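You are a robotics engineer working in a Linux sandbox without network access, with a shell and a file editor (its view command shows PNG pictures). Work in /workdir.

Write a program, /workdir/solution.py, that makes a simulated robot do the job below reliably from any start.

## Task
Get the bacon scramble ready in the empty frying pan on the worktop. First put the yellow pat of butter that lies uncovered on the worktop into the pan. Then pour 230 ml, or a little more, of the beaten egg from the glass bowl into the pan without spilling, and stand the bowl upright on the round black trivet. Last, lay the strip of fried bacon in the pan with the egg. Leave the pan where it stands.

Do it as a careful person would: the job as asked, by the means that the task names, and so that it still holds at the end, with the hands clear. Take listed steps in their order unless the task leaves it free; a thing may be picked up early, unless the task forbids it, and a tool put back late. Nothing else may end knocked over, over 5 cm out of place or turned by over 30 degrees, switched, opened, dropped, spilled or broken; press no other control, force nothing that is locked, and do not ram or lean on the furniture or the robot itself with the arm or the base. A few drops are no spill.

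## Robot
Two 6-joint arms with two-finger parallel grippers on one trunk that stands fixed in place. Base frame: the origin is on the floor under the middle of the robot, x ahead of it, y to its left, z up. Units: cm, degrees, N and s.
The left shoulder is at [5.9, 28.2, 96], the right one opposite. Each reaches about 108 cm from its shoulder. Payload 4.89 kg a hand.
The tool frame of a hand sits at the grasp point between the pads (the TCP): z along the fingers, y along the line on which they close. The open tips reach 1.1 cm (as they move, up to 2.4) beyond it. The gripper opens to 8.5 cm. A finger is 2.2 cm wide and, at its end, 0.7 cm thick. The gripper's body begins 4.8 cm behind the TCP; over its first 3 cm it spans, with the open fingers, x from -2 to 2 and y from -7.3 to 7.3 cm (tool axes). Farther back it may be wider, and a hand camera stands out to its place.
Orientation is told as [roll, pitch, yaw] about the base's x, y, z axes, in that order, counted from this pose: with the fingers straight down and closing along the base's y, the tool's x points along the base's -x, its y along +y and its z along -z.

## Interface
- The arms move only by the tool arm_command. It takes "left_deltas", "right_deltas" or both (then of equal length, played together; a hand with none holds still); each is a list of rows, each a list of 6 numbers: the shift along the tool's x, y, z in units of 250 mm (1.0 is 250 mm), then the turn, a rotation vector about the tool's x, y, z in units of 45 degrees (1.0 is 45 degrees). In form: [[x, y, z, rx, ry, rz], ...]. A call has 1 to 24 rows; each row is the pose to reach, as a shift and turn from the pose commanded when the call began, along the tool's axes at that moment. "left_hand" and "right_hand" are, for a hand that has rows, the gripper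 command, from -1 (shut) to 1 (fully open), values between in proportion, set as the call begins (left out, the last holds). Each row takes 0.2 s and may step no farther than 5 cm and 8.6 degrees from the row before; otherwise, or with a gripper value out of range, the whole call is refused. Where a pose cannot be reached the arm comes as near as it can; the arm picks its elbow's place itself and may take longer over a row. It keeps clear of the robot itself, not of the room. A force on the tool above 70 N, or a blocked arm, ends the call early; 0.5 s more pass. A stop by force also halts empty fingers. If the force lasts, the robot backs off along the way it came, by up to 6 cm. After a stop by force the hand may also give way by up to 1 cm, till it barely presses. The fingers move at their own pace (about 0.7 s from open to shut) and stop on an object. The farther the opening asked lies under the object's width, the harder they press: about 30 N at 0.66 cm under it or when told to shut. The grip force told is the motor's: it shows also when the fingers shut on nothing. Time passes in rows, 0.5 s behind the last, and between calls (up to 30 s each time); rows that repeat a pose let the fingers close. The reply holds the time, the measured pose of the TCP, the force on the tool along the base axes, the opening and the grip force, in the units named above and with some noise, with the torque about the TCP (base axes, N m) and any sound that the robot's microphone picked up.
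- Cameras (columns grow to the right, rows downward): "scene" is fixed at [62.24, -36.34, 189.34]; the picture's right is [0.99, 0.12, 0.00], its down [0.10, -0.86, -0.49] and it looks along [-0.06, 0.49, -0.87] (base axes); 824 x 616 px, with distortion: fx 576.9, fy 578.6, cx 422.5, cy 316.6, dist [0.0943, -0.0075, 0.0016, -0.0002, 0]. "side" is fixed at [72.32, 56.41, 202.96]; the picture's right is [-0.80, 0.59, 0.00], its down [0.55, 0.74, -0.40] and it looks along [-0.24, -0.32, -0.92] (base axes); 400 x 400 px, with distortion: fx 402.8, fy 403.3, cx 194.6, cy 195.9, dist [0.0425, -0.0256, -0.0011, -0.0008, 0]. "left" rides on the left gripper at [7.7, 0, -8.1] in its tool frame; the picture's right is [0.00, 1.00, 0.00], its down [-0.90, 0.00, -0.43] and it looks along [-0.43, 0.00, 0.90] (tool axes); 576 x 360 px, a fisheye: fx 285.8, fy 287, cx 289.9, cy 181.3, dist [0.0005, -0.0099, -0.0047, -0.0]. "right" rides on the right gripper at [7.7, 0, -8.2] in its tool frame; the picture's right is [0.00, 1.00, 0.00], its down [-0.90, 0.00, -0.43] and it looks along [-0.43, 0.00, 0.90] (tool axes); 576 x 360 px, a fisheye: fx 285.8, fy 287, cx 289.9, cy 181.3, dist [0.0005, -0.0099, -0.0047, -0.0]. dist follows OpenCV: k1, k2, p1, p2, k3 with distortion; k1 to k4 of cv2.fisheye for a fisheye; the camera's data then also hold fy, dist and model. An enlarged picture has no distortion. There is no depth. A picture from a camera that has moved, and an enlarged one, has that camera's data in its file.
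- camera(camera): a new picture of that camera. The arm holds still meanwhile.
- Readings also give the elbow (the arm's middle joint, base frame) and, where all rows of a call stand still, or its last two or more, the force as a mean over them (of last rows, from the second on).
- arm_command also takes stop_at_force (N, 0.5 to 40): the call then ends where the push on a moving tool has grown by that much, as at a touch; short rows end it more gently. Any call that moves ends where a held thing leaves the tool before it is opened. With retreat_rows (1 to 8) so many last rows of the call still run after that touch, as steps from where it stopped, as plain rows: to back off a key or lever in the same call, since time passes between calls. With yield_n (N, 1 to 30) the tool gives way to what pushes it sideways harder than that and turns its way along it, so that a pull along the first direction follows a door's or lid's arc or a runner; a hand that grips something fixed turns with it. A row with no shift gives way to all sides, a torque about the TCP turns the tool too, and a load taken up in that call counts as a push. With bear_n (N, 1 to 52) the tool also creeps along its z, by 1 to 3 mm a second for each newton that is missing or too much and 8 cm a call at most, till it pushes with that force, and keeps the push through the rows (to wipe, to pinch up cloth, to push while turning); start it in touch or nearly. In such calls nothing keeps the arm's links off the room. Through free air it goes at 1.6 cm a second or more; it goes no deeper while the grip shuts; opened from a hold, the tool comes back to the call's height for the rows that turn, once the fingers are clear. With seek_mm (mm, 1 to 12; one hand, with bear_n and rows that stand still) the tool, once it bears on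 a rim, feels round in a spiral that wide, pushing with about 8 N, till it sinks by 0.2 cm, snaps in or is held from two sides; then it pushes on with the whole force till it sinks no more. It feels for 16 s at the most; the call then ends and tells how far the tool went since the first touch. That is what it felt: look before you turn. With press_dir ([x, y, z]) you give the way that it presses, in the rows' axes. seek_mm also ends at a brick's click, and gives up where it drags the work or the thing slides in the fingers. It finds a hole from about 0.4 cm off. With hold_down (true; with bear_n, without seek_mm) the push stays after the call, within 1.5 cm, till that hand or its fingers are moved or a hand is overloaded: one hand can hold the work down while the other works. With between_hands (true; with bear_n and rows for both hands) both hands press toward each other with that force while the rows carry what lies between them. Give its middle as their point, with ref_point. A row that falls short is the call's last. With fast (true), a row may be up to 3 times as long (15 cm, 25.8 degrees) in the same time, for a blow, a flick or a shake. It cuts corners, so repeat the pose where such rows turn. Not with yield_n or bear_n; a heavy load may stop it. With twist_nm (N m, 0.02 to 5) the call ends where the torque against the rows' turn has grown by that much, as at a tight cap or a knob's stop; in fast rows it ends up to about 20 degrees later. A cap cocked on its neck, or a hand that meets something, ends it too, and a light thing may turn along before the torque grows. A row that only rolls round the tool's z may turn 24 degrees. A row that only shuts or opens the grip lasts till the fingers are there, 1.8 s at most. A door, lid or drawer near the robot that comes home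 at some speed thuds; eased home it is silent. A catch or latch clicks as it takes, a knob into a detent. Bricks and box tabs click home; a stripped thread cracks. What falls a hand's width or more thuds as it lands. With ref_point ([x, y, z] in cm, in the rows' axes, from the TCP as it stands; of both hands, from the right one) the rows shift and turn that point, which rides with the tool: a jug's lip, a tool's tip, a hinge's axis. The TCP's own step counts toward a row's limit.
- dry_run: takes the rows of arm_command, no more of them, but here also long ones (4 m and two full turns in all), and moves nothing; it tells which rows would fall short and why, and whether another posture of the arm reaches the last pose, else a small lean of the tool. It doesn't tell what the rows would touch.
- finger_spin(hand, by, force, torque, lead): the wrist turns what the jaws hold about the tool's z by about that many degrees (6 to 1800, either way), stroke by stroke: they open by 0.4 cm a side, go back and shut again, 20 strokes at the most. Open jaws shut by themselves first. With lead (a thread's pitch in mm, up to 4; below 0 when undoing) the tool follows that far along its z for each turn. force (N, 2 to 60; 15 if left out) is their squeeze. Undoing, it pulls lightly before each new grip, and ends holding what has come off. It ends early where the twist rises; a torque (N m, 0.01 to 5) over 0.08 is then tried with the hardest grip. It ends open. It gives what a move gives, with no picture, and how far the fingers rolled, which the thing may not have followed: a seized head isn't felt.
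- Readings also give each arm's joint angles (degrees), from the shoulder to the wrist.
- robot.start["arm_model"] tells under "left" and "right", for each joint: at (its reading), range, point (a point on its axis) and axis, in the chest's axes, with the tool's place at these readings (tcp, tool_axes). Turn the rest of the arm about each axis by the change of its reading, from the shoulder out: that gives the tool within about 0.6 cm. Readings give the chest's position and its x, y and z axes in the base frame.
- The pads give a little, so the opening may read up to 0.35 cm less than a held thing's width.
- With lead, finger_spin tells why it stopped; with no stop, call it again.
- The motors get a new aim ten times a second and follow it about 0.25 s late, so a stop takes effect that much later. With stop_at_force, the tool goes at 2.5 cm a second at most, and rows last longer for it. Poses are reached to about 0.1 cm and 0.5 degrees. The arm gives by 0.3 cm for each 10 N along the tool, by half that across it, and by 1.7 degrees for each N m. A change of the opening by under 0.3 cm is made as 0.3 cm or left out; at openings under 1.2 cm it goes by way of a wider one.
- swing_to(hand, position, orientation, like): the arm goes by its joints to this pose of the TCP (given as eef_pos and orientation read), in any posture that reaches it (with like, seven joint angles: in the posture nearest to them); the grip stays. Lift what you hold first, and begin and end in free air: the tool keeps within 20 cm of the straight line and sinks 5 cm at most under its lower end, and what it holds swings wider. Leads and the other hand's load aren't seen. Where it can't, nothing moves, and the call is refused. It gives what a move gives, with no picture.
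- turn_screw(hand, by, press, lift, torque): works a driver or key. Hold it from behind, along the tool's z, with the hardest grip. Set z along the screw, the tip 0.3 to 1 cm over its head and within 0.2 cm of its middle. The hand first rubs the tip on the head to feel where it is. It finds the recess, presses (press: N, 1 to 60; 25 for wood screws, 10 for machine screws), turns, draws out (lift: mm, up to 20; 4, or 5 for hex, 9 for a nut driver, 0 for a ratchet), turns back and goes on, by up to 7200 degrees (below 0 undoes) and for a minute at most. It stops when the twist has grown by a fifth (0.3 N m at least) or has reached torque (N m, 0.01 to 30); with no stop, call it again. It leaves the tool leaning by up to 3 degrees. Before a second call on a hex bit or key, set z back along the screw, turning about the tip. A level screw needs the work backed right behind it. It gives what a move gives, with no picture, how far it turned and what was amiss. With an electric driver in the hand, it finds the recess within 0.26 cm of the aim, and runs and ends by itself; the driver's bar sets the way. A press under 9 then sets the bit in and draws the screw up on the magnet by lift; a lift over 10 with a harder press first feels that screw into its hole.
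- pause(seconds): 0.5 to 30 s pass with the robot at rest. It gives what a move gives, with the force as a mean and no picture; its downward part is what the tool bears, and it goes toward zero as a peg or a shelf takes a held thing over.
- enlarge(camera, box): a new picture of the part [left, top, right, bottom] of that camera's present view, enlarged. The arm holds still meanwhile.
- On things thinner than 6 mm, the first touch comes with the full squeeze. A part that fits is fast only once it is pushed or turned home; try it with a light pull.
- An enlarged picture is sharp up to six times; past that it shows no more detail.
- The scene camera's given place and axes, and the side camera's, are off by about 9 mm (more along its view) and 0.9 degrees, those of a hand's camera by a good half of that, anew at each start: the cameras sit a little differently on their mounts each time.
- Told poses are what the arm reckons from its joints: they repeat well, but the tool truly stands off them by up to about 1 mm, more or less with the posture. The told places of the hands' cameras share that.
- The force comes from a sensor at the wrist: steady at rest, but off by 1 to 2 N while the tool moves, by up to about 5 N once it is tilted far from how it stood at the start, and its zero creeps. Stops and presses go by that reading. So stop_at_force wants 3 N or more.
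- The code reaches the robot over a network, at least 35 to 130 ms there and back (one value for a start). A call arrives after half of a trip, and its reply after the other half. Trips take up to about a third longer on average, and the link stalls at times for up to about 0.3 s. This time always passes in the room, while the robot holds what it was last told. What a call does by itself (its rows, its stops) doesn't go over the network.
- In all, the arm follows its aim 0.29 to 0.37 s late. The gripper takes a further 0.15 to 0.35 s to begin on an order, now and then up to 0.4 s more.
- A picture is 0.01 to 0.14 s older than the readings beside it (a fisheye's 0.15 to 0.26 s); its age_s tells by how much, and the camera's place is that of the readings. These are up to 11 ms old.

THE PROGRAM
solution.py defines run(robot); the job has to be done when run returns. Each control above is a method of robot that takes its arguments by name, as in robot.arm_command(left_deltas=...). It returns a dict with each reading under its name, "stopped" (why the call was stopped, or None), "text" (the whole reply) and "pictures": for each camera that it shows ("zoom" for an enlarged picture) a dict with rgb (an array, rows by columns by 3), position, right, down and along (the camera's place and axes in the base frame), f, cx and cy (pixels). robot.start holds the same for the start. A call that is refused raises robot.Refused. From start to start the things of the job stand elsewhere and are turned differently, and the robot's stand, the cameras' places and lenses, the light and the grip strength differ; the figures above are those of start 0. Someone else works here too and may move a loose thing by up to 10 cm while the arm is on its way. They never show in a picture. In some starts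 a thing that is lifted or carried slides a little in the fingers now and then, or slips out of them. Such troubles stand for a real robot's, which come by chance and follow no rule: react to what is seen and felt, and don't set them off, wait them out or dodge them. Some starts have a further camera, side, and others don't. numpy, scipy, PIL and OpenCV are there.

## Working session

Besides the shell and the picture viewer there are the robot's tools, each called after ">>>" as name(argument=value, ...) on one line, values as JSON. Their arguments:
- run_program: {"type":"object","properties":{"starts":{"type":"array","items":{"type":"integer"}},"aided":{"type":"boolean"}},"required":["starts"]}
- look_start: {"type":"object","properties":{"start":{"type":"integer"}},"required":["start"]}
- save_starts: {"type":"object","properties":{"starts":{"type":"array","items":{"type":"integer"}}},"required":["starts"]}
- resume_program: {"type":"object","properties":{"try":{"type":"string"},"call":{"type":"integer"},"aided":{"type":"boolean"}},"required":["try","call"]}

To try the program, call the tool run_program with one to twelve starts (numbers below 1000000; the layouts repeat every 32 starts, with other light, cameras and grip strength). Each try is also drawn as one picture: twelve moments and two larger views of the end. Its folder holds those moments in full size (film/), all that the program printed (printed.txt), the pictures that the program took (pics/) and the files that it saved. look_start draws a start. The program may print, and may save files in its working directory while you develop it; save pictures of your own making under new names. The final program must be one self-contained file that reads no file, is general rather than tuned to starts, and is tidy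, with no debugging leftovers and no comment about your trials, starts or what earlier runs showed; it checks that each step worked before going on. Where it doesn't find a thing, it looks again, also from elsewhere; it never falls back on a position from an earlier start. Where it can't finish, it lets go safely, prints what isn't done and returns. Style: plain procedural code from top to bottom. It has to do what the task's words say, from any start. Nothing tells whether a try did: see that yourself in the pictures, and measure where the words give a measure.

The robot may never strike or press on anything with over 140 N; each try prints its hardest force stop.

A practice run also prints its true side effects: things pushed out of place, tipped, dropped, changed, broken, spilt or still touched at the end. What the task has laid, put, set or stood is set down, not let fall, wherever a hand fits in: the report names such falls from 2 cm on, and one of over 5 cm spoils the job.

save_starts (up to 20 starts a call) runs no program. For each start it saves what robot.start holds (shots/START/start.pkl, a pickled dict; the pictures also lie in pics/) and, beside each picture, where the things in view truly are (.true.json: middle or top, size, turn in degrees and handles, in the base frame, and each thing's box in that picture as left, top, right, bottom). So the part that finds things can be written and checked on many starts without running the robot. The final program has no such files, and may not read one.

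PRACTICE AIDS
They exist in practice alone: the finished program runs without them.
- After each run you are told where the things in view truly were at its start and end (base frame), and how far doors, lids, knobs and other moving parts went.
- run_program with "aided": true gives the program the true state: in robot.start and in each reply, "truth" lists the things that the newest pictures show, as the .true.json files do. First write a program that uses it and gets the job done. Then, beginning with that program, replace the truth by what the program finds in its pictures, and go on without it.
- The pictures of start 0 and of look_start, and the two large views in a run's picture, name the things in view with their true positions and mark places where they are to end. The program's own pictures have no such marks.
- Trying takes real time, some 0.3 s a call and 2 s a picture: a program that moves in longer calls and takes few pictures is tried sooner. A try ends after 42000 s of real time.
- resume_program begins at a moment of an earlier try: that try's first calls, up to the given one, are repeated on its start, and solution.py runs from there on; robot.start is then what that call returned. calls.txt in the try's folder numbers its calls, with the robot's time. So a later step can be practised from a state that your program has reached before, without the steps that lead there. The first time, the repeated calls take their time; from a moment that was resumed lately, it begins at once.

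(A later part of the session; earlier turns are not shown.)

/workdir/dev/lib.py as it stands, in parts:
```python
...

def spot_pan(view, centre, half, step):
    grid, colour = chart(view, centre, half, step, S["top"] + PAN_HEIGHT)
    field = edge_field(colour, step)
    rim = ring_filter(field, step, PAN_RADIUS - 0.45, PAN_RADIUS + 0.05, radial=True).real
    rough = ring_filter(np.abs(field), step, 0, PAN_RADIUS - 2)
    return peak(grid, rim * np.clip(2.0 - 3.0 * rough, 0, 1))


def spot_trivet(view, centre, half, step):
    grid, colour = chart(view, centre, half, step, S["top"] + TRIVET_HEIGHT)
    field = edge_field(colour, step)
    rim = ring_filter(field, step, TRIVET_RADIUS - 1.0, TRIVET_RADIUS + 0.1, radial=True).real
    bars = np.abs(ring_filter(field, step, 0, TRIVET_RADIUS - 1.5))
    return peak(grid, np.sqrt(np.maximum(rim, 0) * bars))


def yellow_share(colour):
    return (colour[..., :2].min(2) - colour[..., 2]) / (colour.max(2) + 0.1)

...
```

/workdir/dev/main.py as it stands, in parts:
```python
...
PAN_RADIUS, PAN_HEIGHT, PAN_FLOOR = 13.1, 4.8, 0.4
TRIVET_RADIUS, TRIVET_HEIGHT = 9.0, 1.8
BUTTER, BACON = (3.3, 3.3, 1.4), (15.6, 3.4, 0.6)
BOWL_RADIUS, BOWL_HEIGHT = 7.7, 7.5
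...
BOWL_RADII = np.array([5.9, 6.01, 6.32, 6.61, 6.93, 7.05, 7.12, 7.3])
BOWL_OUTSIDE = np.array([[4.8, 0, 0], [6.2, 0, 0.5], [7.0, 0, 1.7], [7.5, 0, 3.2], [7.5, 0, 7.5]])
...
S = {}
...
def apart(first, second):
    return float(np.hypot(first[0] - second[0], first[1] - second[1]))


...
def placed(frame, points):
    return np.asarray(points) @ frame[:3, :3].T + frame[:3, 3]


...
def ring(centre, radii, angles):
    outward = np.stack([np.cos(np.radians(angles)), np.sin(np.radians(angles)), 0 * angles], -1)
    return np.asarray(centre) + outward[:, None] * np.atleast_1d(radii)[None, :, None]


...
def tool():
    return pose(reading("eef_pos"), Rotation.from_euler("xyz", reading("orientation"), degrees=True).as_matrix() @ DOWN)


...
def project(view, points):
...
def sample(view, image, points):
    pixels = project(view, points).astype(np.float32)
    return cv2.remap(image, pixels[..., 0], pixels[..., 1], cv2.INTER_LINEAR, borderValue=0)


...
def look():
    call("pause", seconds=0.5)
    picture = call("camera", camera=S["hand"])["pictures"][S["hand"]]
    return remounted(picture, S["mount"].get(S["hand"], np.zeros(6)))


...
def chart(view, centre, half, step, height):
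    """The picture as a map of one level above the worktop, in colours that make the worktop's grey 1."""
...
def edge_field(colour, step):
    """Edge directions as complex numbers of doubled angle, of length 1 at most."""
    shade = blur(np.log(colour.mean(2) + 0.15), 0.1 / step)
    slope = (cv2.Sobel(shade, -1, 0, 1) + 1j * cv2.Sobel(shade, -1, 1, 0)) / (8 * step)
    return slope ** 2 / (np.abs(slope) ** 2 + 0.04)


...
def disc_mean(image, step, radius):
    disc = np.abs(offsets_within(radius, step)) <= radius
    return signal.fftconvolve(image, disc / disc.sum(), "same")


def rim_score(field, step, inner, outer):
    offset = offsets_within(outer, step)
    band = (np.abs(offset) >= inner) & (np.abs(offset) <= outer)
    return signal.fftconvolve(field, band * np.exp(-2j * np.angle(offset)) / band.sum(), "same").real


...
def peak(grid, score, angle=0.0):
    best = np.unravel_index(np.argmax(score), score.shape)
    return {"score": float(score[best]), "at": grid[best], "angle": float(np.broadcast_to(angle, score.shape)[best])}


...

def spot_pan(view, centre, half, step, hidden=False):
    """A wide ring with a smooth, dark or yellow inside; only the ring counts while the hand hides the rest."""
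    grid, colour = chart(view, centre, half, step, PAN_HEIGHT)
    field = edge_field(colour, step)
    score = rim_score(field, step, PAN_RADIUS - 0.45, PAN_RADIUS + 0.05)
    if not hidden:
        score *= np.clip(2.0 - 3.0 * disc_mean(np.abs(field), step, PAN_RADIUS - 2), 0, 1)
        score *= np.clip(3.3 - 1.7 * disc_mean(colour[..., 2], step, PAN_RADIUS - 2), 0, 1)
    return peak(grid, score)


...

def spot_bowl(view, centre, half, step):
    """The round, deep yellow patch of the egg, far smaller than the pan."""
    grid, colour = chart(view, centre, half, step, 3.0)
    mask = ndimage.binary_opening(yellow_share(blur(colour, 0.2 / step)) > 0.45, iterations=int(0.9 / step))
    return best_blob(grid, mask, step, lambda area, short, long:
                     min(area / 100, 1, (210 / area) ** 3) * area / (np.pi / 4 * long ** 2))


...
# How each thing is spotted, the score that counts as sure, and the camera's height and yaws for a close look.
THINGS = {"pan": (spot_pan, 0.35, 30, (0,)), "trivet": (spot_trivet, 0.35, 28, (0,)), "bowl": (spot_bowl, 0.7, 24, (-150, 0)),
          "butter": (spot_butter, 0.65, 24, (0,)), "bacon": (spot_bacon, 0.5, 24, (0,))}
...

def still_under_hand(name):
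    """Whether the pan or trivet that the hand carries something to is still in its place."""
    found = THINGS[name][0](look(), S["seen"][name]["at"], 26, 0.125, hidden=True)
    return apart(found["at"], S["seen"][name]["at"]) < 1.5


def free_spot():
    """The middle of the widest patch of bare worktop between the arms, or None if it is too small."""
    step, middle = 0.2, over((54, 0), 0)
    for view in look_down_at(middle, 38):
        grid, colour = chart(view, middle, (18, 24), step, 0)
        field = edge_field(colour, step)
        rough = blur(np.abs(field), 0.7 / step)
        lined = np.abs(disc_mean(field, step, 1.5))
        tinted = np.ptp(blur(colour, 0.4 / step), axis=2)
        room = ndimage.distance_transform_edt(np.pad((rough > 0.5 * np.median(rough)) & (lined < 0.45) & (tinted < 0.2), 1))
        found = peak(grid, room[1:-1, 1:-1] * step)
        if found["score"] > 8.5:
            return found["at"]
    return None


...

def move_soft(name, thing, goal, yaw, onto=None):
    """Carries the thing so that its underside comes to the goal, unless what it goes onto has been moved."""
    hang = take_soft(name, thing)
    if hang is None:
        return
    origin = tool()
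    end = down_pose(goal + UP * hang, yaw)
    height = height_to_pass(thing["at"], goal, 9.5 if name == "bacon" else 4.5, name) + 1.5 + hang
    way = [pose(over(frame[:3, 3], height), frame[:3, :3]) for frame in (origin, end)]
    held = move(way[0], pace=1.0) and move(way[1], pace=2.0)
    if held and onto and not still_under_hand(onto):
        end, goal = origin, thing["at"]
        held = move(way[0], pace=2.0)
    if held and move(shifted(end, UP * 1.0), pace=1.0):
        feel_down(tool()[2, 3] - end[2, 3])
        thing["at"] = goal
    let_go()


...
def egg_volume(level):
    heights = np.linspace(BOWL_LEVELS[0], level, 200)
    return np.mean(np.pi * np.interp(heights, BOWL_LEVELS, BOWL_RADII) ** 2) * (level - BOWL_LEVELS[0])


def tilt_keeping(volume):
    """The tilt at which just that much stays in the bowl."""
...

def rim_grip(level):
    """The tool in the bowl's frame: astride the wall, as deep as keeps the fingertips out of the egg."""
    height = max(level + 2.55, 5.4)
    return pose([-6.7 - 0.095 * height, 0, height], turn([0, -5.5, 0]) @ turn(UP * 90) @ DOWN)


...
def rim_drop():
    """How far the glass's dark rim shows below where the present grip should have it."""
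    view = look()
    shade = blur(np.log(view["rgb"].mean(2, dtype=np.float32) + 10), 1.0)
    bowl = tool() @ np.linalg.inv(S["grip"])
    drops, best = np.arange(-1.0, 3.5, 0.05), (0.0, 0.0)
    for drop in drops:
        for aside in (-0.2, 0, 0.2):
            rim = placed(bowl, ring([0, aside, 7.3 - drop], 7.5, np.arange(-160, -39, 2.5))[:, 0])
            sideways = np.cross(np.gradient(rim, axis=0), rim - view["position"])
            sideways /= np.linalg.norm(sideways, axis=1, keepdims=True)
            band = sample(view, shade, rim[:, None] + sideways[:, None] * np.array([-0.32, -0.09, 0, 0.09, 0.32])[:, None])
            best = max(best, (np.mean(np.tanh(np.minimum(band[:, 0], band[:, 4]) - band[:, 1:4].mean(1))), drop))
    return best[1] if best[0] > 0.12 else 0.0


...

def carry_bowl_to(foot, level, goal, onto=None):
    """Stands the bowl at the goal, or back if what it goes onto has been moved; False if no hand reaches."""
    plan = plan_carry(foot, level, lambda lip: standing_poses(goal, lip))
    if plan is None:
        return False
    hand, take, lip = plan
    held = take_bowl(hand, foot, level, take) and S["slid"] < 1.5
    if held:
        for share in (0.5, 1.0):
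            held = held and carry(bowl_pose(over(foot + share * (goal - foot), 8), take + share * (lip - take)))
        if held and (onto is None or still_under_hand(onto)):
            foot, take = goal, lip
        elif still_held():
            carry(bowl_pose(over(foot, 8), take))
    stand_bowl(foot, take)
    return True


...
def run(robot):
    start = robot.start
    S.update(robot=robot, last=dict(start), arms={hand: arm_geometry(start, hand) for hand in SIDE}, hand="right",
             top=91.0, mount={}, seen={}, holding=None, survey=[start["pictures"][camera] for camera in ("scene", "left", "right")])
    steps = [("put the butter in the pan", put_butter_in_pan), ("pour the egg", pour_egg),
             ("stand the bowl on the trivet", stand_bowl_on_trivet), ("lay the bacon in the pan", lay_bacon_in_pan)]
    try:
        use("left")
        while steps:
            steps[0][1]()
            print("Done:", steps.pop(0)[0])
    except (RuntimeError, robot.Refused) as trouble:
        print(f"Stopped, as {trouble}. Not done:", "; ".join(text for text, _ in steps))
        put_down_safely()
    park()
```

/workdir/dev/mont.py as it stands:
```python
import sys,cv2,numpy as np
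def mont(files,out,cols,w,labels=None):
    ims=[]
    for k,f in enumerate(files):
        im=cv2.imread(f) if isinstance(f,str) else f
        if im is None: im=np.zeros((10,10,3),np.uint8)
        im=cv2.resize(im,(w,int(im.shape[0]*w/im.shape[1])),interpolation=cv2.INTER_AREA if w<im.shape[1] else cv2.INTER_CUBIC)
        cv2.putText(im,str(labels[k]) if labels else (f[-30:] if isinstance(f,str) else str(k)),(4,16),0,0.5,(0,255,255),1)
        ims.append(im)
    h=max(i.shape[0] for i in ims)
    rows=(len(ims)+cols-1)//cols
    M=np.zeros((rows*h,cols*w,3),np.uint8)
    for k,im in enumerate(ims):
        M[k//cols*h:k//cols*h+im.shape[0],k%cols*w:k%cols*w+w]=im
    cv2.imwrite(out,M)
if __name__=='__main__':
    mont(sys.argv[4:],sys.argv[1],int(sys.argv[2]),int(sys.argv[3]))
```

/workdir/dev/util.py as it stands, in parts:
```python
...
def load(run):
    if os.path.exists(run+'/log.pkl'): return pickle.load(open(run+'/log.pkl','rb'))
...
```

```bash
cd /workdir && ls runs && cut -c1-130 runs/008_start0/trace.txt | head -80
```

```text
003_start0
004_start0
005_start0
005_start29
005_start6
006_start29
006_start6
007_start0
007_start11
007_start29
008_start0
28 calib left [-0.08  0.24  0.25  0.22 -0.63  0.06] 90.87
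38 find bowl [77.88 10.06] s 0.99 a 0 err [-0.12  0.06] #4
52 find trivet [ 52.25 -18.62] s 0.35 a 0 err [-0.05 -0.02] #6
57 find bacon [51.7   8.85] s 0.96 a 132 err [0.1  0.05] #7
62 find pan [63.25 38.  ] s 0.7 a 0 err [-0.05  0.1 ] #8
66 find butter [57.9   0.05] s 0.81 a -84 err [-0.1   0.05] #9
74 moved_by butter 0.17 #10
78 feel True 93.06 0.1
132 pinch butter True 3.25 1.5
142 under pan True #11
146 feel False 93.94 -0.3
151 find pan [63.25 38.  ] s 0.7 a 0 err [-0.05  0.1 ] #12
154 find butter [63.38 43.31] s 0.91 a -90 err [-0.02  0.01] #13
163 find bowl [77.94 10.12] s 0.99 a -90 err [-0.06  0.12] #14
171 gauge [78.02  9.98 90.87] 3.26 372 err [ 0.02 -0.02]
181 find pan [63.25 38.  ] s 0.69 a 0 err [-0.05  0.1 ] #18
181 plan ('left', -70, -70)
186 moved_by bowl 0.54 #19
198 STOP bowl stopped in row 8 (left hand): the held thing left the tool;  [ 69.76  28.4  104.44] off 24.67 w 0.
199 poured False tilt 60.01
212 find bowl [73.18 20.14] s 1. a -90 err [-0.12  0.04] #23
220 gauge [73.25 20.07 90.87] 3.26 371 err [-0.05 -0.03]
230 find pan [63.   38.25] s 0.7 a 0 err [-0.2   0.05] #27
230 plan ('left', -110, -70)
235 moved_by bowl 0.28 #28
250 under pan True #32
276 slid 0.55 resid [ 0.06  0.06 -0.16] #35
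279 slid 0.55 resid [ 0.06  0.06 -0.21] #36
282 feel True 97.57 -5.8
286 poured True tilt 60.01
294 find bowl [73.25 20.13] s 1. a -90 err [-0.05  0.13] #37
302 gauge [73.31 20.   90.87] 1.55 121 err [ 0.01 -0.  ]
318 find trivet [ 52.25 -18.75] s 0.35 a 0 err [-0.05 -0.15] #42
322 find bacon [51.65  8.86] s 0.96 a 133 err [0.05 0.06] #43
331 find bowl [73.31 20.12] s 0.98 a -90 err [0.01 0.12] #44
339 gauge [73.31 19.99 90.87] 1.55 120 err [ 0.01 -0.01]
339 plan ('left', -110, -70)
350 moved_by bowl 0.71 #48
370 under trivet False #53
378 slid 0.6 resid [0.11 0.02 0.1 ] #54
381 slid 0.6 resid [ 0.08 -0.04  0.07] #55
384 feel True 96.91 -5.8
396 find trivet [ 52.25 -18.75] s 0.35 a 0 err [-0.05 -0.15] #57
407 find bowl [73.16 19.33] s 0.99 a -45 err [0.06 0.13] #58
415 gauge [73.13 19.18 90.87] 1.55 121 err [ 0.03 -0.02]
415 plan ('left', -100, -70)
426 moved_by bowl 0.75 #62
446 under trivet False #67
452 slid 0.6 resid [ 0.09  0.01 -0.05] #68
456 slid 0.6 resid [0.06 0.05 0.02] #69
459 feel True 97.04 -5.5
469 find trivet [ 52.12 -18.62] s 0.35 a 0 err [-0.17 -0.02] #71
480 find bowl [73.07 19.24] s 1. a 0 err [-0.03  0.14] #72
489 gauge [73.15 19.1  90.87] 1.55 121 err [ 0.05 -0.  ]
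489 plan ('left', -100, -70)
500 moved_by bowl 0.69 #76
510 slid 0.6 resid [ 0.02 -0.02  0.45] #78
515 slid 0.6 resid [ 0.07 -0.04  0.21] #79
519 slid 0.6 resid [ 0.07 -0.01  0.29] #80
520 under trivet False #81
526 slid 0.6 resid [0.05 0.03 0.29] #82
530 slid 0.6 resid [ 0.11 -0.02  0.25] #83
533 feel True 96.76 -4.2
543 find trivet [ 52.25 -18.75] s 0.35 a 0 err [-0.05 -0.15] #85
554 find bowl [73.12 19.19] s 1. a -45 err [0.02 0.09] #86
563 gauge [73.12 19.08 90.87] 1.55 121 err [ 0.02 -0.02]
563 plan ('left', -100, -70)
574 moved_by bowl 0.66 #90
592 slid 0.65 resid [0.13 0.   0.48] #94
594 under trivet False #95
600 slid 0.65 resid [0.03 0.05 0.46] #96
603 slid 0.65 resid [ 0.06 -0.01  0.46] #97
607 feel True 96.64 -5.3
618 find trivet [ 52.25 -18.75] s 0.35 a 0 err [-0.05 -0.15] #99
629 find bowl [73.12 19.2 ] s 0.98 a -90 err [0.02 0.1 ] #100
638 gauge [73.15 19.03 90.87] 1.55 121 err [ 0.05 -0.07]
638 plan ('left', -100, -70)
649 moved_by bowl 0.6 #104
663 slid 0.6 resid [0.07 0.08 0.23] #107
667 slid 1.05 resid [0.19 0.08 0.19] #108
```

```bash
cd /workdir/dev && cat > vw.py <<'EOF'
import pickle,sys,cv2,numpy as np
sys.path.insert(0,'/workdir/dev')
from mont import mont
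np.set_printoptions(precision=2,suppress=True)
def views(run):
    import glob
    V=pickle.load(open(glob.glob(f'/workdir/runs/{run}/views.pkl')[0],'rb'))
    for v in V: v[0]['rgb']=cv2.imdecode(v[0]['rgb'],1)
    return V
if __name__=='__main__':
    ims=[];lab=[]
    for a in sys.argv[3:]:
        run,idx=a.split(':'); V=views(run)
        for i in idx.split(','):
            v=V[int(i)]; ims.append(v[0]['rgb'][...,::-1].copy()); lab.append(f'{run} {i} {v[1][-1]}')
    mont(ims,'/workdir/dev/m0.jpg',int(sys.argv[1]),int(sys.argv[2]),lab)
EOF
python3 vw.py 3 480 008_start0:6,11,20,21,32,53 && grep -n -B3 -A2 '^[0-9]* 19[5-9]' ../runs/008_start0/calls.txt | head -20; grep -h -i "sound\|thud" ../runs/008_start0/*.txt | head -3
```

```text
125-125 191.6 s pause
126-126 191.6 s camera
127-127 194.5 s arm_command
128:128 195.6 s pause
129:129 195.6 s camera
130:130 197.8 s arm_command
131:131 199.3 s arm_command
132-132 203.7 s arm_command
133-133 208.2 s arm_command
```

View /workdir/dev/m0.jpg

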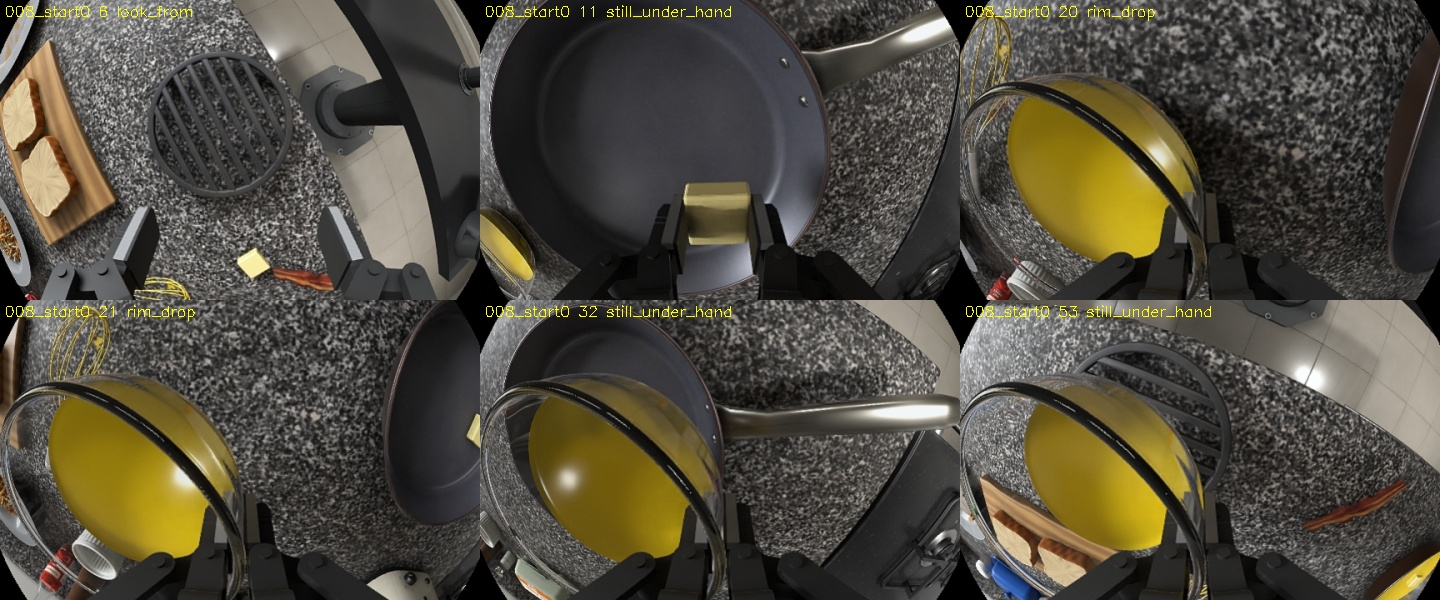

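```bash
cd /workdir/dev && python3 - <<'EOF'
s=open('main.py').read()
old=s[s.index('def spot_pan('):s.index('def spot_bowl(')]
new='''def spot_pan(view, centre, half, step):
    """A wide ring with a smooth, dark or yellow inside."""
    grid, colour = chart(view, centre, half, step, PAN_HEIGHT)
    field = edge_field(colour, step)
    smooth = np.clip(2.0 - 3.0 * disc_mean(np.abs(field), step, PAN_RADIUS - 2), 0, 1)
    dark = np.clip(3.3 - 1.7 * disc_mean(colour[..., 2], step, PAN_RADIUS - 2), 0, 1)
    return peak(grid, rim_score(field, step, "pan") * smooth * dark)


def spot_trivet(view, centre, half, step):
    """A ring with parallel bars in it."""
    grid, colour = chart(view, centre, half, step, TRIVET_HEIGHT)
    field = edge_field(colour, step)
    bars = np.abs(disc_mean(field, step, TRIVET_RADIUS - 1.5))
    return peak(grid, np.sqrt(np.maximum(rim_score(field, step, "trivet"), 0) * bars))


'''
s=s.replace(old,new)
s=s.replace('''def rim_score(field, step, inner, outer):
    offset''','''def rim_score(field, step, name):
    """How well the edges follow this thing's rim, for each place of its middle."""
    inner, outer, _ = RIMS[name]
    offset''')
s=s.replace('''BUTTER, BACON = (3.3''','''RIMS = {"pan": (PAN_RADIUS - 0.45, PAN_RADIUS + 0.05, PAN_HEIGHT), "trivet": (TRIVET_RADIUS - 1.0, TRIVET_RADIUS + 0.1, TRIVET_HEIGHT)}
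BUTTER, BACON = (3.3''')
old=s[s.index('def still_under_hand('):s.index('def free_spot(')]
new='''def still_under_hand(name):
    """Whether the rim of the pan or trivet shows where it should, beside what the hand holds.

    A doubt counts once for each place: a close look with the empty hand settles it.
    """
    view, place, step = look(), S["seen"][name]["at"], 0.125
    clear = np.ones(view["rgb"].shape[:2], np.float32)
    if S["holding"] == "bowl":
        outline = np.concatenate([ring([0, 0, z], r + 0.4, np.arange(0, 360, 10))[:, 0] for r, _, z in BOWL_OUTSIDE])
        cv2.fillConvexPoly(clear, cv2.convexHull(project(view, placed(held_bowl(), outline)).astype(np.int32)), 0)
    grid, colour = chart(view, place, 26, step, RIMS[name][2])
    score = rim_score(edge_field(colour, step) * sample(view, clear, grid), step, name)
    distance = np.linalg.norm(grid[..., :2] - place[:2], axis=2)
    if score[distance < 1.2].max() > max(0.07, 0.8 * score[distance < 12].max()):
        return True
    settled = name in S["doubted"] and apart(S["doubted"][name], place) < 1.0
    S["doubted"][name] = place
    return settled


'''
s=s.replace(old,new)
s=s.replace('tool() @ np.linalg.inv(S["grip"])','held_bowl()').replace('min((held_bowl())[2, 2], 1)','min(held_bowl()[2, 2], 1)')
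s=s.replace('''def rim_grip(level):''','''def held_bowl():
    return tool() @ np.linalg.inv(S["grip"])


def rim_grip(level):''')
s=s.replace('seen={}, holding=None','seen={}, doubted={}, holding=None').replace('(spot_trivet, 0.35, 28','(spot_trivet, 0.27, 28')
open('main.py','w').write(s)
EOF
cat > t2.py <<'EOF'
from vw import *
import main as M
from main import *
for run in sys.argv[1:]:
  for i,v in enumerate(views(run)):
    if v[1][-1]!='still_under_hand': continue
    view,stack,T,G,truth,seen,top,t=v
    name='trivet' if 'carry_bowl_to' in stack else 'pan'; bowl='move_soft' not in stack
    place=seen[name]; step=0.125; S['top']=top
    clear=np.ones(view['rgb'].shape[:2],np.float32)
    if bowl:
        outline = np.concatenate([ring([0, 0, z], r + 0.4, np.arange(0, 360, 10))[:, 0] for r, _, z in BOWL_OUTSIDE])
        cv2.fillConvexPoly(clear, cv2.convexHull(project(view, placed(T@np.linalg.inv(G), outline)).astype(np.int32)), 0)
    grid, colour = chart(view, place, 26, step, RIMS[name][2])
    score = rim_score(edge_field(colour, step) * sample(view, clear, grid), step, name)
    d = np.linalg.norm(grid[..., :2] - place[:2], axis=2)
    print(run[4:],i,name,'bowl' if bowl else '','near %.2f far %.2f'%(score[d<1.2].max(),score[(d>2.5)&(d<12)].max()),end=' | ')
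  print()
EOF
python3 t2.py 008_start0; cd ..; cat dev/main.py dev/hook.py > solution.py
```

```text
start0 11 pan  near 0.46 far 0.21 | start0 32 pan bowl near 0.28 far 0.15 | start0 53 trivet bowl near 0.22 far 0.09 | start0 67 trivet bowl near 0.22 far 0.09 | start0 81 trivet bowl near 0.21 far 0.10 | start0 95 trivet bowl near 0.21 far 0.09 | start0 109 trivet bowl near 0.21 far 0.09 | start0 123 trivet bowl near 0.22 far 0.09 | 
```

>>> run_program(starts=[5,15,24,29], aided=true)

```text
start 5: the program ran to its end; ended at 1054 s after 697 calls; force stops 0; side effects: none; picture: runs/009_start5/film.png
truly, at the start (base frame, cm): pat of butter middle [53.0, -5.0, 91.7]; pan top [58.4, 38.2, 91.4], turned 91.0 degrees; glass mixing bowl middle [79.5, 14.8, 94.8], turned -10.0 degrees; frying pan middle [58.3, 47.7, 95.2], turned 91.0 degrees; trivet top [47.5, -23.3, 92.8], turned -177.0 degrees; strip of fried bacon middle [46.4, -9.7, 91.3], turned -6.0 degrees; trivet middle [47.5, -23.3, 91.9], turned -177.0 degrees
truly, at the end (base frame, cm): pat of butter middle [59.3, 47.1, 92.1]; pan top [58.4, 38.2, 91.4], turned 91.0 degrees; glass mixing bowl middle [47.6, -23.4, 96.6], turned -9.0 degrees; frying pan middle [58.3, 47.7, 95.2], turned 91.0 degrees; trivet top [47.5, -23.3, 92.8], turned -177.0 degrees; strip of fried bacon middle [58.3, 36.2, 91.7], turned 5.0 degrees
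truly, parts that move: toaster browning dial turns from 0 (shut) to 250 (open) degrees: 100 at the start, 100 to 100 on the way, 100 at the end; toaster cancel button slides from 0 (shut) to 2 (open) mm: -0 at the start, -0 to -0 on the way, -0 at the end; top drawer slides from 0 (shut) to 630 (open) mm: 0 at the start, 0 to 0 on the way, 0 at the end; toaster lever slides from 0 (shut) to 76 (open) mm: -0 at the start, -0 to -0 on the way, -0 at the end; egg carton lid turns from 0 (shut) to 150 (open) degrees: -0 at the start, -0 to -0 on the way, -0 at the end; second drawer slides from 0 (shut) to 630 (open) mm: 0 at the start, 0 to 0 on the way, 0 at the end; range oven dial turns from 0 (shut) to 260 (open) degrees: 0 at the start, 0 to 0 on the way, 0 at the end; range front right knob turns from 0 (shut) to 160 (open) degrees: 0 at the start, 0 to 0 on the way, 0 at the end
Done: put the butter in the pan
Egg poured: 241 ml of 476 ml
Done: pour the egg
Done: stand the bowl on the trivet
Stopped, as the bacon can't be found. Not done: lay the bacon in the pan

start 15: the program ran to its end; ended at 715 s after 436 calls; force stops 0; side effects: none; picture: runs/009_start15/film.png
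truly, at the start (base frame, cm): pat of butter middle [58.0, 0.0, 91.7]; pan top [68.0, 35.0, 91.4], turned 90.0 degrees; glass mixing bowl middle [78.0, 10.0, 94.8], turned -90.0 degrees; frying pan middle [68.0, 44.5, 95.2], turned 90.0 degrees; trivet top [51.8, -42.8, 92.8], turned -14.0 degrees; strip of fried bacon middle [61.2, 10.4, 91.3], turned 178.0 degrees
truly, at the end (base frame, cm): pat of butter middle [68.5, 37.4, 92.1]; pan top [68.0, 35.0, 91.4], turned 90.0 degrees; glass mixing bowl middle [51.9, -42.9, 96.6], turned -90.0 degrees; frying pan middle [68.0, 44.5, 95.2], turned 90.0 degrees; trivet top [51.8, -42.8, 92.8], turned -14.0 degrees; strip of fried bacon middle [68.1, 33.1, 91.7], turned -174.0 degrees; trivet middle [51.8, -42.8, 91.9], turned -14.0 degrees
truly, parts that move: toaster browning dial turns from 0 (shut) to 250 (open) degrees: 100 at the start, 100 to 100 on the way, 100 at the end; top drawer slides from 0 (shut) to 630 (open) mm: 0 at the start, 0 to 0 on the way, 0 at the end; egg carton lid turns from 0 (shut) to 150 (open) degrees: -0 at the start, -0 to -0 on the way, -0 at the end; toaster cancel button slides from 0 (shut) to 2 (open) mm: -0 at the start, -0 to -0 on the way, -0 at the end; toaster lever slides from 0 (shut) to 76 (open) mm: -0 at the start, -0 to -0 on the way, -0 at the end; range oven dial turns from 0 (shut) to 260 (open) degrees: 0 at the start, 0 to 0 on the way, 0 at the end; worktop light switch rocker turns from -7 (shut) to 7 (open) degrees: 7 at the start, 7 to 7 on the way, 7 at the end; dial turns from 0 (shut) to 355 (open) degrees: 0 at the start, 0 to 0 on the way, 0 at the end
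Done: put the butter in the pan
Egg poured: 252 ml of 396 ml
Done: pour the egg
Done: stand the bowl on the trivet
Stopped, as the bacon can't be found. Not done: lay the bacon in the pan

start 24: the program ran to its end; ended at 708 s after 422 calls; force stops 0; side effects: none; picture: runs/009_start24/film.png
truly, at the start (base frame, cm): pat of butter middle [58.0, -5.0, 91.7]; pan top [60.2, 29.8, 91.4], turned 102.0 degrees; glass mixing bowl middle [86.0, 15.8, 94.8], turned -173.0 degrees; frying pan middle [58.2, 39.1, 95.2], turned 102.0 degrees; trivet top [56.3, -34.7, 92.8], turned -91.0 degrees; strip of fried bacon middle [50.2, 4.4, 91.3], turned -153.0 degrees; trivet middle [56.3, -34.7, 91.9], turned -91.0 degrees
truly, at the end (base frame, cm): pat of butter middle [60.2, 35.6, 92.1]; pan top [60.2, 29.8, 91.4], turned 102.0 degrees; glass mixing bowl middle [56.4, -35.1, 96.6], turned -170.0 degrees; frying pan middle [58.2, 39.1, 95.2], turned 102.0 degrees; trivet top [56.3, -34.7, 92.8], turned -91.0 degrees; strip of fried bacon middle [60.4, 28.0, 91.7], turned -173.0 degrees; trivet middle [56.3, -34.7, 91.9], turned -91.0 degrees
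truly, parts that move: toaster browning dial turns from 0 (shut) to 250 (open) degrees: 100 at the start, 100 to 100 on the way, 100 at the end; top drawer slides from 0 (shut) to 630 (open) mm: 0 at the start, 0 to 0 on the way, 0 at the end; toaster cancel button slides from 0 (shut) to 2 (open) mm: -0 at the start, -0 to -0 on the way, -0 at the end; toaster lever slides from 0 (shut) to 76 (open) mm: -0 at the start, -0 to -0 on the way, -0 at the end; egg carton lid turns from 0 (shut) to 150 (open) degrees: -0 at the start, -0 to -0 on the way, -0 at the end; range oven dial turns from 0 (shut) to 260 (open) degrees: 0 at the start, 0 to 0 on the way, 0 at the end; dial turns from 0 (shut) to 355 (open) degrees: 0 at the start, 0 to 0 on the way, 0 at the end; worktop light switch rocker turns from -7 (shut) to 7 (open) degrees: 7 at the start, 7 to 7 on the way, 7 at the end
Done: put the butter in the pan
Egg poured: 249 ml of 380 ml
Done: pour the egg
Done: stand the bowl on the trivet
Stopped, as the bacon can't be found. Not done: lay the bacon in the pan

start 29: the program ran to its end; ended at 719 s after 432 calls; force stops 0; side effects: none; picture: runs/009_start29/film.png
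truly, at the start (base frame, cm): pat of butter middle [58.0, 0.0, 91.7]; pan top [59.7, 38.2, 91.4], turned 100.0 degrees; glass mixing bowl middle [78.0, 10.0, 94.8], turned -90.0 degrees; frying pan middle [58.0, 47.6, 95.2], turned 100.0 degrees; trivet top [53.0, -13.2, 92.8], turned -78.0 degrees; strip of fried bacon middle [49.7, 12.0, 91.3], turned -122.0 degrees; trivet middle [53.0, -13.2, 91.9], turned -78.0 degrees
truly, at the end (base frame, cm): pat of butter middle [59.6, 43.5, 92.1]; pan top [59.7, 38.2, 91.4], turned 100.0 degrees; glass mixing bowl middle [53.1, -13.5, 96.6], turned -92.0 degrees; frying pan middle [58.0, 47.6, 95.2], turned 100.0 degrees; trivet top [53.0, -13.2, 92.8], turned -78.0 degrees; strip of fried bacon middle [59.8, 36.1, 91.7], turned -172.0 degrees
truly, parts that move: toaster browning dial turns from 0 (shut) to 250 (open) degrees: 100 at the start, 100 to 100 on the way, 100 at the end; top drawer slides from 0 (shut) to 630 (open) mm: 0 at the start, 0 to 0 on the way, 0 at the end; toaster cancel button slides from 0 (shut) to 2 (open) mm: -0 at the start, -0 to -0 on the way, -0 at the end; egg carton lid turns from 0 (shut) to 150 (open) degrees: -0 at the start, -0 to -0 on the way, -0 at the end; toaster lever slides from 0 (shut) to 76 (open) mm: -0 at the start, -0 to -0 on the way, -0 at the end; range oven dial turns from 0 (shut) to 260 (open) degrees: 0 at the start, 0 to 0 on the way, 0 at the end; second drawer slides from 0 (shut) to 630 (open) mm: 0 at the start, 0 to 0 on the way, 0 at the end; dial turns from 0 (shut) to 355 (open) degrees: 0 at the start, 0 to 0 on the way, 0 at the end
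Done: put the butter in the pan
Egg poured: 239 ml of 491 ml
Done: pour the egg
Done: stand the bowl on the trivet
Stopped, as the bacon can't be found. Not done: lay the bacon in the pan
```

```bash
cd /workdir
grep -v "find pan\|find bowl" runs/009_start5/trace.txt | cut -c1-110; for s in 15 24 29; do echo == $s; grep "STOP\|slid\|under.*False\|pinch\|plan\|poured\|gauge\|trivet" runs/009_start$s/trace.txt | cut -c1-90 | awk '{printf "%s; ", $0} END{print ""}'; done
```

```text
29 calib left [ 0.31  0.27 -0.    0.86 -0.16 -0.41] 90.93
51 find trivet [ 47.5  -23.38] s 0.46 a 0 err [ 0.   -0.07] #5
56 find bacon [46.54 -9.61] s 0.94 a 174 err [0.14 0.09] #6
68 find butter [53.01 -4.89] s 0.84 a -85 err [0.01 0.11] #8
75 moved_by butter 0.1 #9
79 feel True 93.19 0.6
142 pinch butter True 3.2 1.6
152 under pan True #10
156 feel False 94.04 0.8
165 find butter [59.32 47.05] s 0.75 a -7 err [ 0.02 -0.05] #12
182 gauge [79.52 14.78 90.93] 3.92 476 err [ 0.02 -0.02]
192 plan ('left', -70, -70)
197 moved_by bowl 0.94 #18
214 under pan True #22
247 feel True 97.41 -4.4
251 poured True tilt 47.67
270 gauge [79.61 14.83 90.93] 2.36 235 err [0.01 0.03]
282 find trivet [ 47.5  -23.38] s 0.46 a 0 err [ 0.   -0.07] #31
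287 find bacon [46.54 -9.61] s 0.94 a 174 err [0.14 0.09] #32
291 free [53.8   5.2  90.93]
298 moved_by bacon 0.05 #34
302 feel True 93.18 0.4
372 pinch bacon True 2.95 1.5
383 feel False 93.45 1.4
392 find bacon [53.82  5.2 ] s 0.98 a 81 err [0.02 0.1 ] #35
411 gauge [79.62 14.82 90.93] 2.37 235 err [0.02 0.02]
411 plan ('left', -70, -70)
425 moved_by bowl 0.26 #40
445 under trivet True #45
452 feel True 98.17 -4.4
474 gauge [ 47.6  -23.46  92.73] 2.35 233 err [ 0.   -0.06]
489 find bacon [53.81  5.21] s 0.98 a 81 err [0.01 0.11] #52
497 moved_by bacon 0.05 #53
501 feel True 93.16 0.6
583 pinch bacon True 2.85 1.5
584 STOP bacon stopped in row 4 (left hand): the held thing left the tool;  [53.74  5.22 96.09] off 3.8 w 2.8
597 find bacon [53.74  5.17] s 0.95 a 84 err [0.04 0.07] #55
605 moved_by bacon 0.07 #56
609 feel True 93.2 1.1
691 pinch bacon True 2.85 1.7
701 under pan True #57
704 feel False 94.98 0.2
726 find bacon [53.74  5.2 ] s 0.98 a 87 err [0.04 0.2 ] #63
734 moved_by bacon 0.05 #64
738 feel True 93.2 1.4
813 pinch bacon True 2.88 3.5
823 under pan True #65
827 feel False 94.96 0.7
875 calib right [-0.23  0.03  0.43  0.08  0.02  0.78] 90.93
== 15
80 find trivet [ 51.75 -42.88] s 0.46 a 0 err [-0.05 -0.08] #9; 138 pinch butter True 3.35 1.5; 178 gauge [77.92  9.96 91.05] 3.41 396 err [-0.08 -0.04]; 188 plan ('left', -70, -70); 246 poured True tilt 56.7; 264 gauge [77.9   9.79 91.05] 1.72 143 err [-0.1  -0.01]; 279 find trivet [ 51.75 -42.88] s 0.46 a 0 err [-0.05 -0.08] #36; 300 gauge [77.92  9.79 91.05] 1.72 144 err [-0.08 -0.01]; 300 plan ('right', 0, 0); 341 under trivet True #46; 373 gauge [ 51.89 -42.9   92.85] 1.74 147 err [-0.01 -0.  ]; 466 STOP None stopped in row 1 (left hand): the held thing left the tool;  [61.09 10.38 93; 482 pinch bacon True 2.85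 1.3; 
== 24
80 find trivet [ 56.25 -34.88] s 0.34 a 0 err [-0.05 -0.17] #9; 137 pinch butter True 3.37 1.2; 176 gauge [85.98 15.72 91.06] 3.31 380 err [-0.02 -0.08]; 186 plan ('left', -70, -70); 244 poured True tilt 58.82; 262 gauge [86.07 15.52 91.06] 1.63 131 err [-0.03 -0.08]; 277 find trivet [ 56.25 -35.  ] s 0.36 a 0 err [-0.05 -0.3 ] #35; 300 gauge [86.06 15.52 91.06] 1.63 131 err [-0.04 -0.08]; 300 plan ('left', -70, -70); 336 under trivet True #45; 371 gauge [ 56.36 -35.2   92.86] 1.65 134 err [-0.04 -0.1 ]; 484 pinch bacon True 2.85 2.4; 
== 29
51 find trivet [ 53.  -13.5] s 0.39 a 0 err [ 0.  -0.3] #5; 116 pinch butter True 3.32 1.9; 157 gauge [77.9   9.81 91.02] 4.01 491 err [-0.1  -0.19]; 168 plan ('left', -70, -70); 229 poured True tilt 46.3; 248 gauge [77.82  9.64 91.02] 2.47 251 err [-0.08 -0.16]; 260 find trivet [ 53.  -13.5] s 0.39 a 0 err [ 0.  -0.3] #31; 283 gauge [77.83  9.64 91.02] 2.47 251 err [-0.07 -0.16]; 283 plan ('left', -70, -70); 316 under trivet True #42; 346 gauge [ 52.95 -13.72  92.82] 2.46 249 err [-0.15 -0.22]; 456 pinch bacon True 2.79 3.6; 
```

```bash
cd /workdir/dev && python3 - <<'EOF'
from vw import *
ims=[]
for s in (5,15,24,29):
    V=views(f'009_start{s}')
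    k=max(i for i,v in enumerate(V) if v[1][-1]=='still_under_hand')
    ims+= [V[k][0]['rgb'][...,::-1].copy(),V[k+2][0]['rgb'][...,::-1].copy()]; print(s,k,len(V))
mont(ims,'m0.jpg',4,380)
EOF
```

```text
5 65 105
15 55 95
24 54 91
29 51 95
```

View /workdir/dev/m0.jpg

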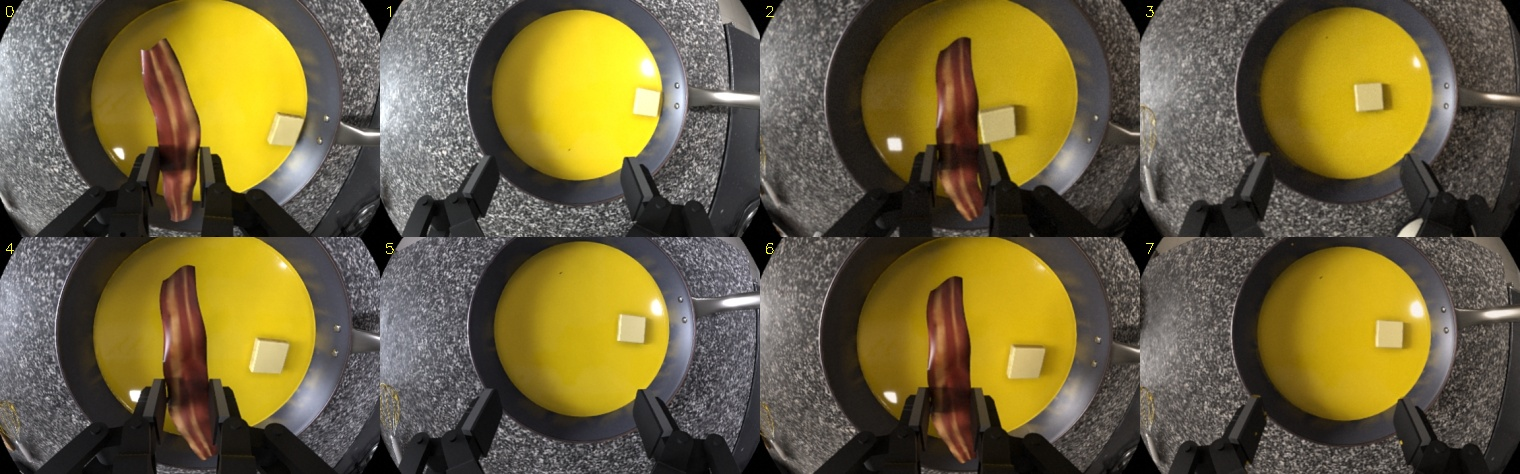

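```bash
cd /workdir/dev && python3 - <<'EOF'
from vw import *
import main as M
from main import *
for s in (5,15,24,29):
    V=views(f'009_start{s}'); out=[]; last=None
    for i,v in enumerate(V):
        b=[t for t in (v[4] or []) if 'butter' in t['name']]
        if b and (last is None or np.abs(np.array(b[0]['centre'])-last).max()>0.25): last=np.array(b[0]['centre']); out.append(f"#{i} {v[1][-1]} {last} tcp{v[2][:3,3].round(1)}")
    print(s,' | '.join(out))
D=np.array([(60.0,1.55),(47.67,2.365),(56.7,1.72),(58.82,1.63),(46.3,2.47)])
for head,lip in [(0.58,7.3),(0.65,7.3),(0.7,7.5),(0.75,7.5),(0.9,7.7)]:
    M.EGG_HEAD=head; M.BOWL_RADII[-1]=lip
    print(head,lip,[round(tilt_keeping(egg_volume(h))-t,1) for t,h in D])
EOF
```

```text
5 #0 look_from [53.  -5.  91.7] tcp[ 56.2  33.5 111.7] | #10 still_under_hand [58.4 44.2 98. ] tcp[58.3 44.2 99.9] | #11 look_from [59.3 47.1 92.1] tcp[ 63.3  38.3 110.8]
15 #0 look_from [58.   0.  91.7] tcp[ 56.2  33.5 111.7] | #14 still_under_hand [68.2 41.  98.1] tcp[ 68.1  41.  100. ] | #15 look_from [68.4 37.1 92.1] tcp[ 73.  35. 111.] | #56 look_from [68.5 37.4 92.1] tcp[ 72.9  35.1 111. ]
24 #0 look_from [58.  -5.  91.7] tcp[ 56.2  33.5 111.7] | #14 still_under_hand [60.1 35.9 98. ] tcp[60.1 35.9 99.9] | #15 look_from [60.2 35.6 92.1] tcp[ 65.2  29.8 111. ]
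29 #0 look_from [58.   0.  91.7] tcp[ 56.2  33.5 111.8] | #10 still_under_hand [59.5 44.2 98. ] tcp[59.6 44.2 99.9] | #11 look_from [59.6 43.5 92.1] tcp[ 64.6  38.  111. ]
0.58 7.3 [np.float64(-0.1), np.float64(-1.1), np.float64(-0.0), np.float64(-0.5), np.float64(-1.1)]
0.65 7.3 [np.float64(0.8), np.float64(-0.4), np.float64(0.8), np.float64(0.4), np.float64(-0.4)]
0.7 7.5 [np.float64(-0.3), np.float64(-1.0), np.float64(-0.1), np.float64(-0.6), np.float64(-1.0)]
0.75 7.5 [np.float64(0.4), np.float64(-0.5), np.float64(0.4), np.float64(-0.0), np.float64(-0.5)]
0.9 7.7 [np.float64(0.6), np.float64(-0.1), np.float64(0.7), np.float64(0.2), np.float64(-0.1)]
```

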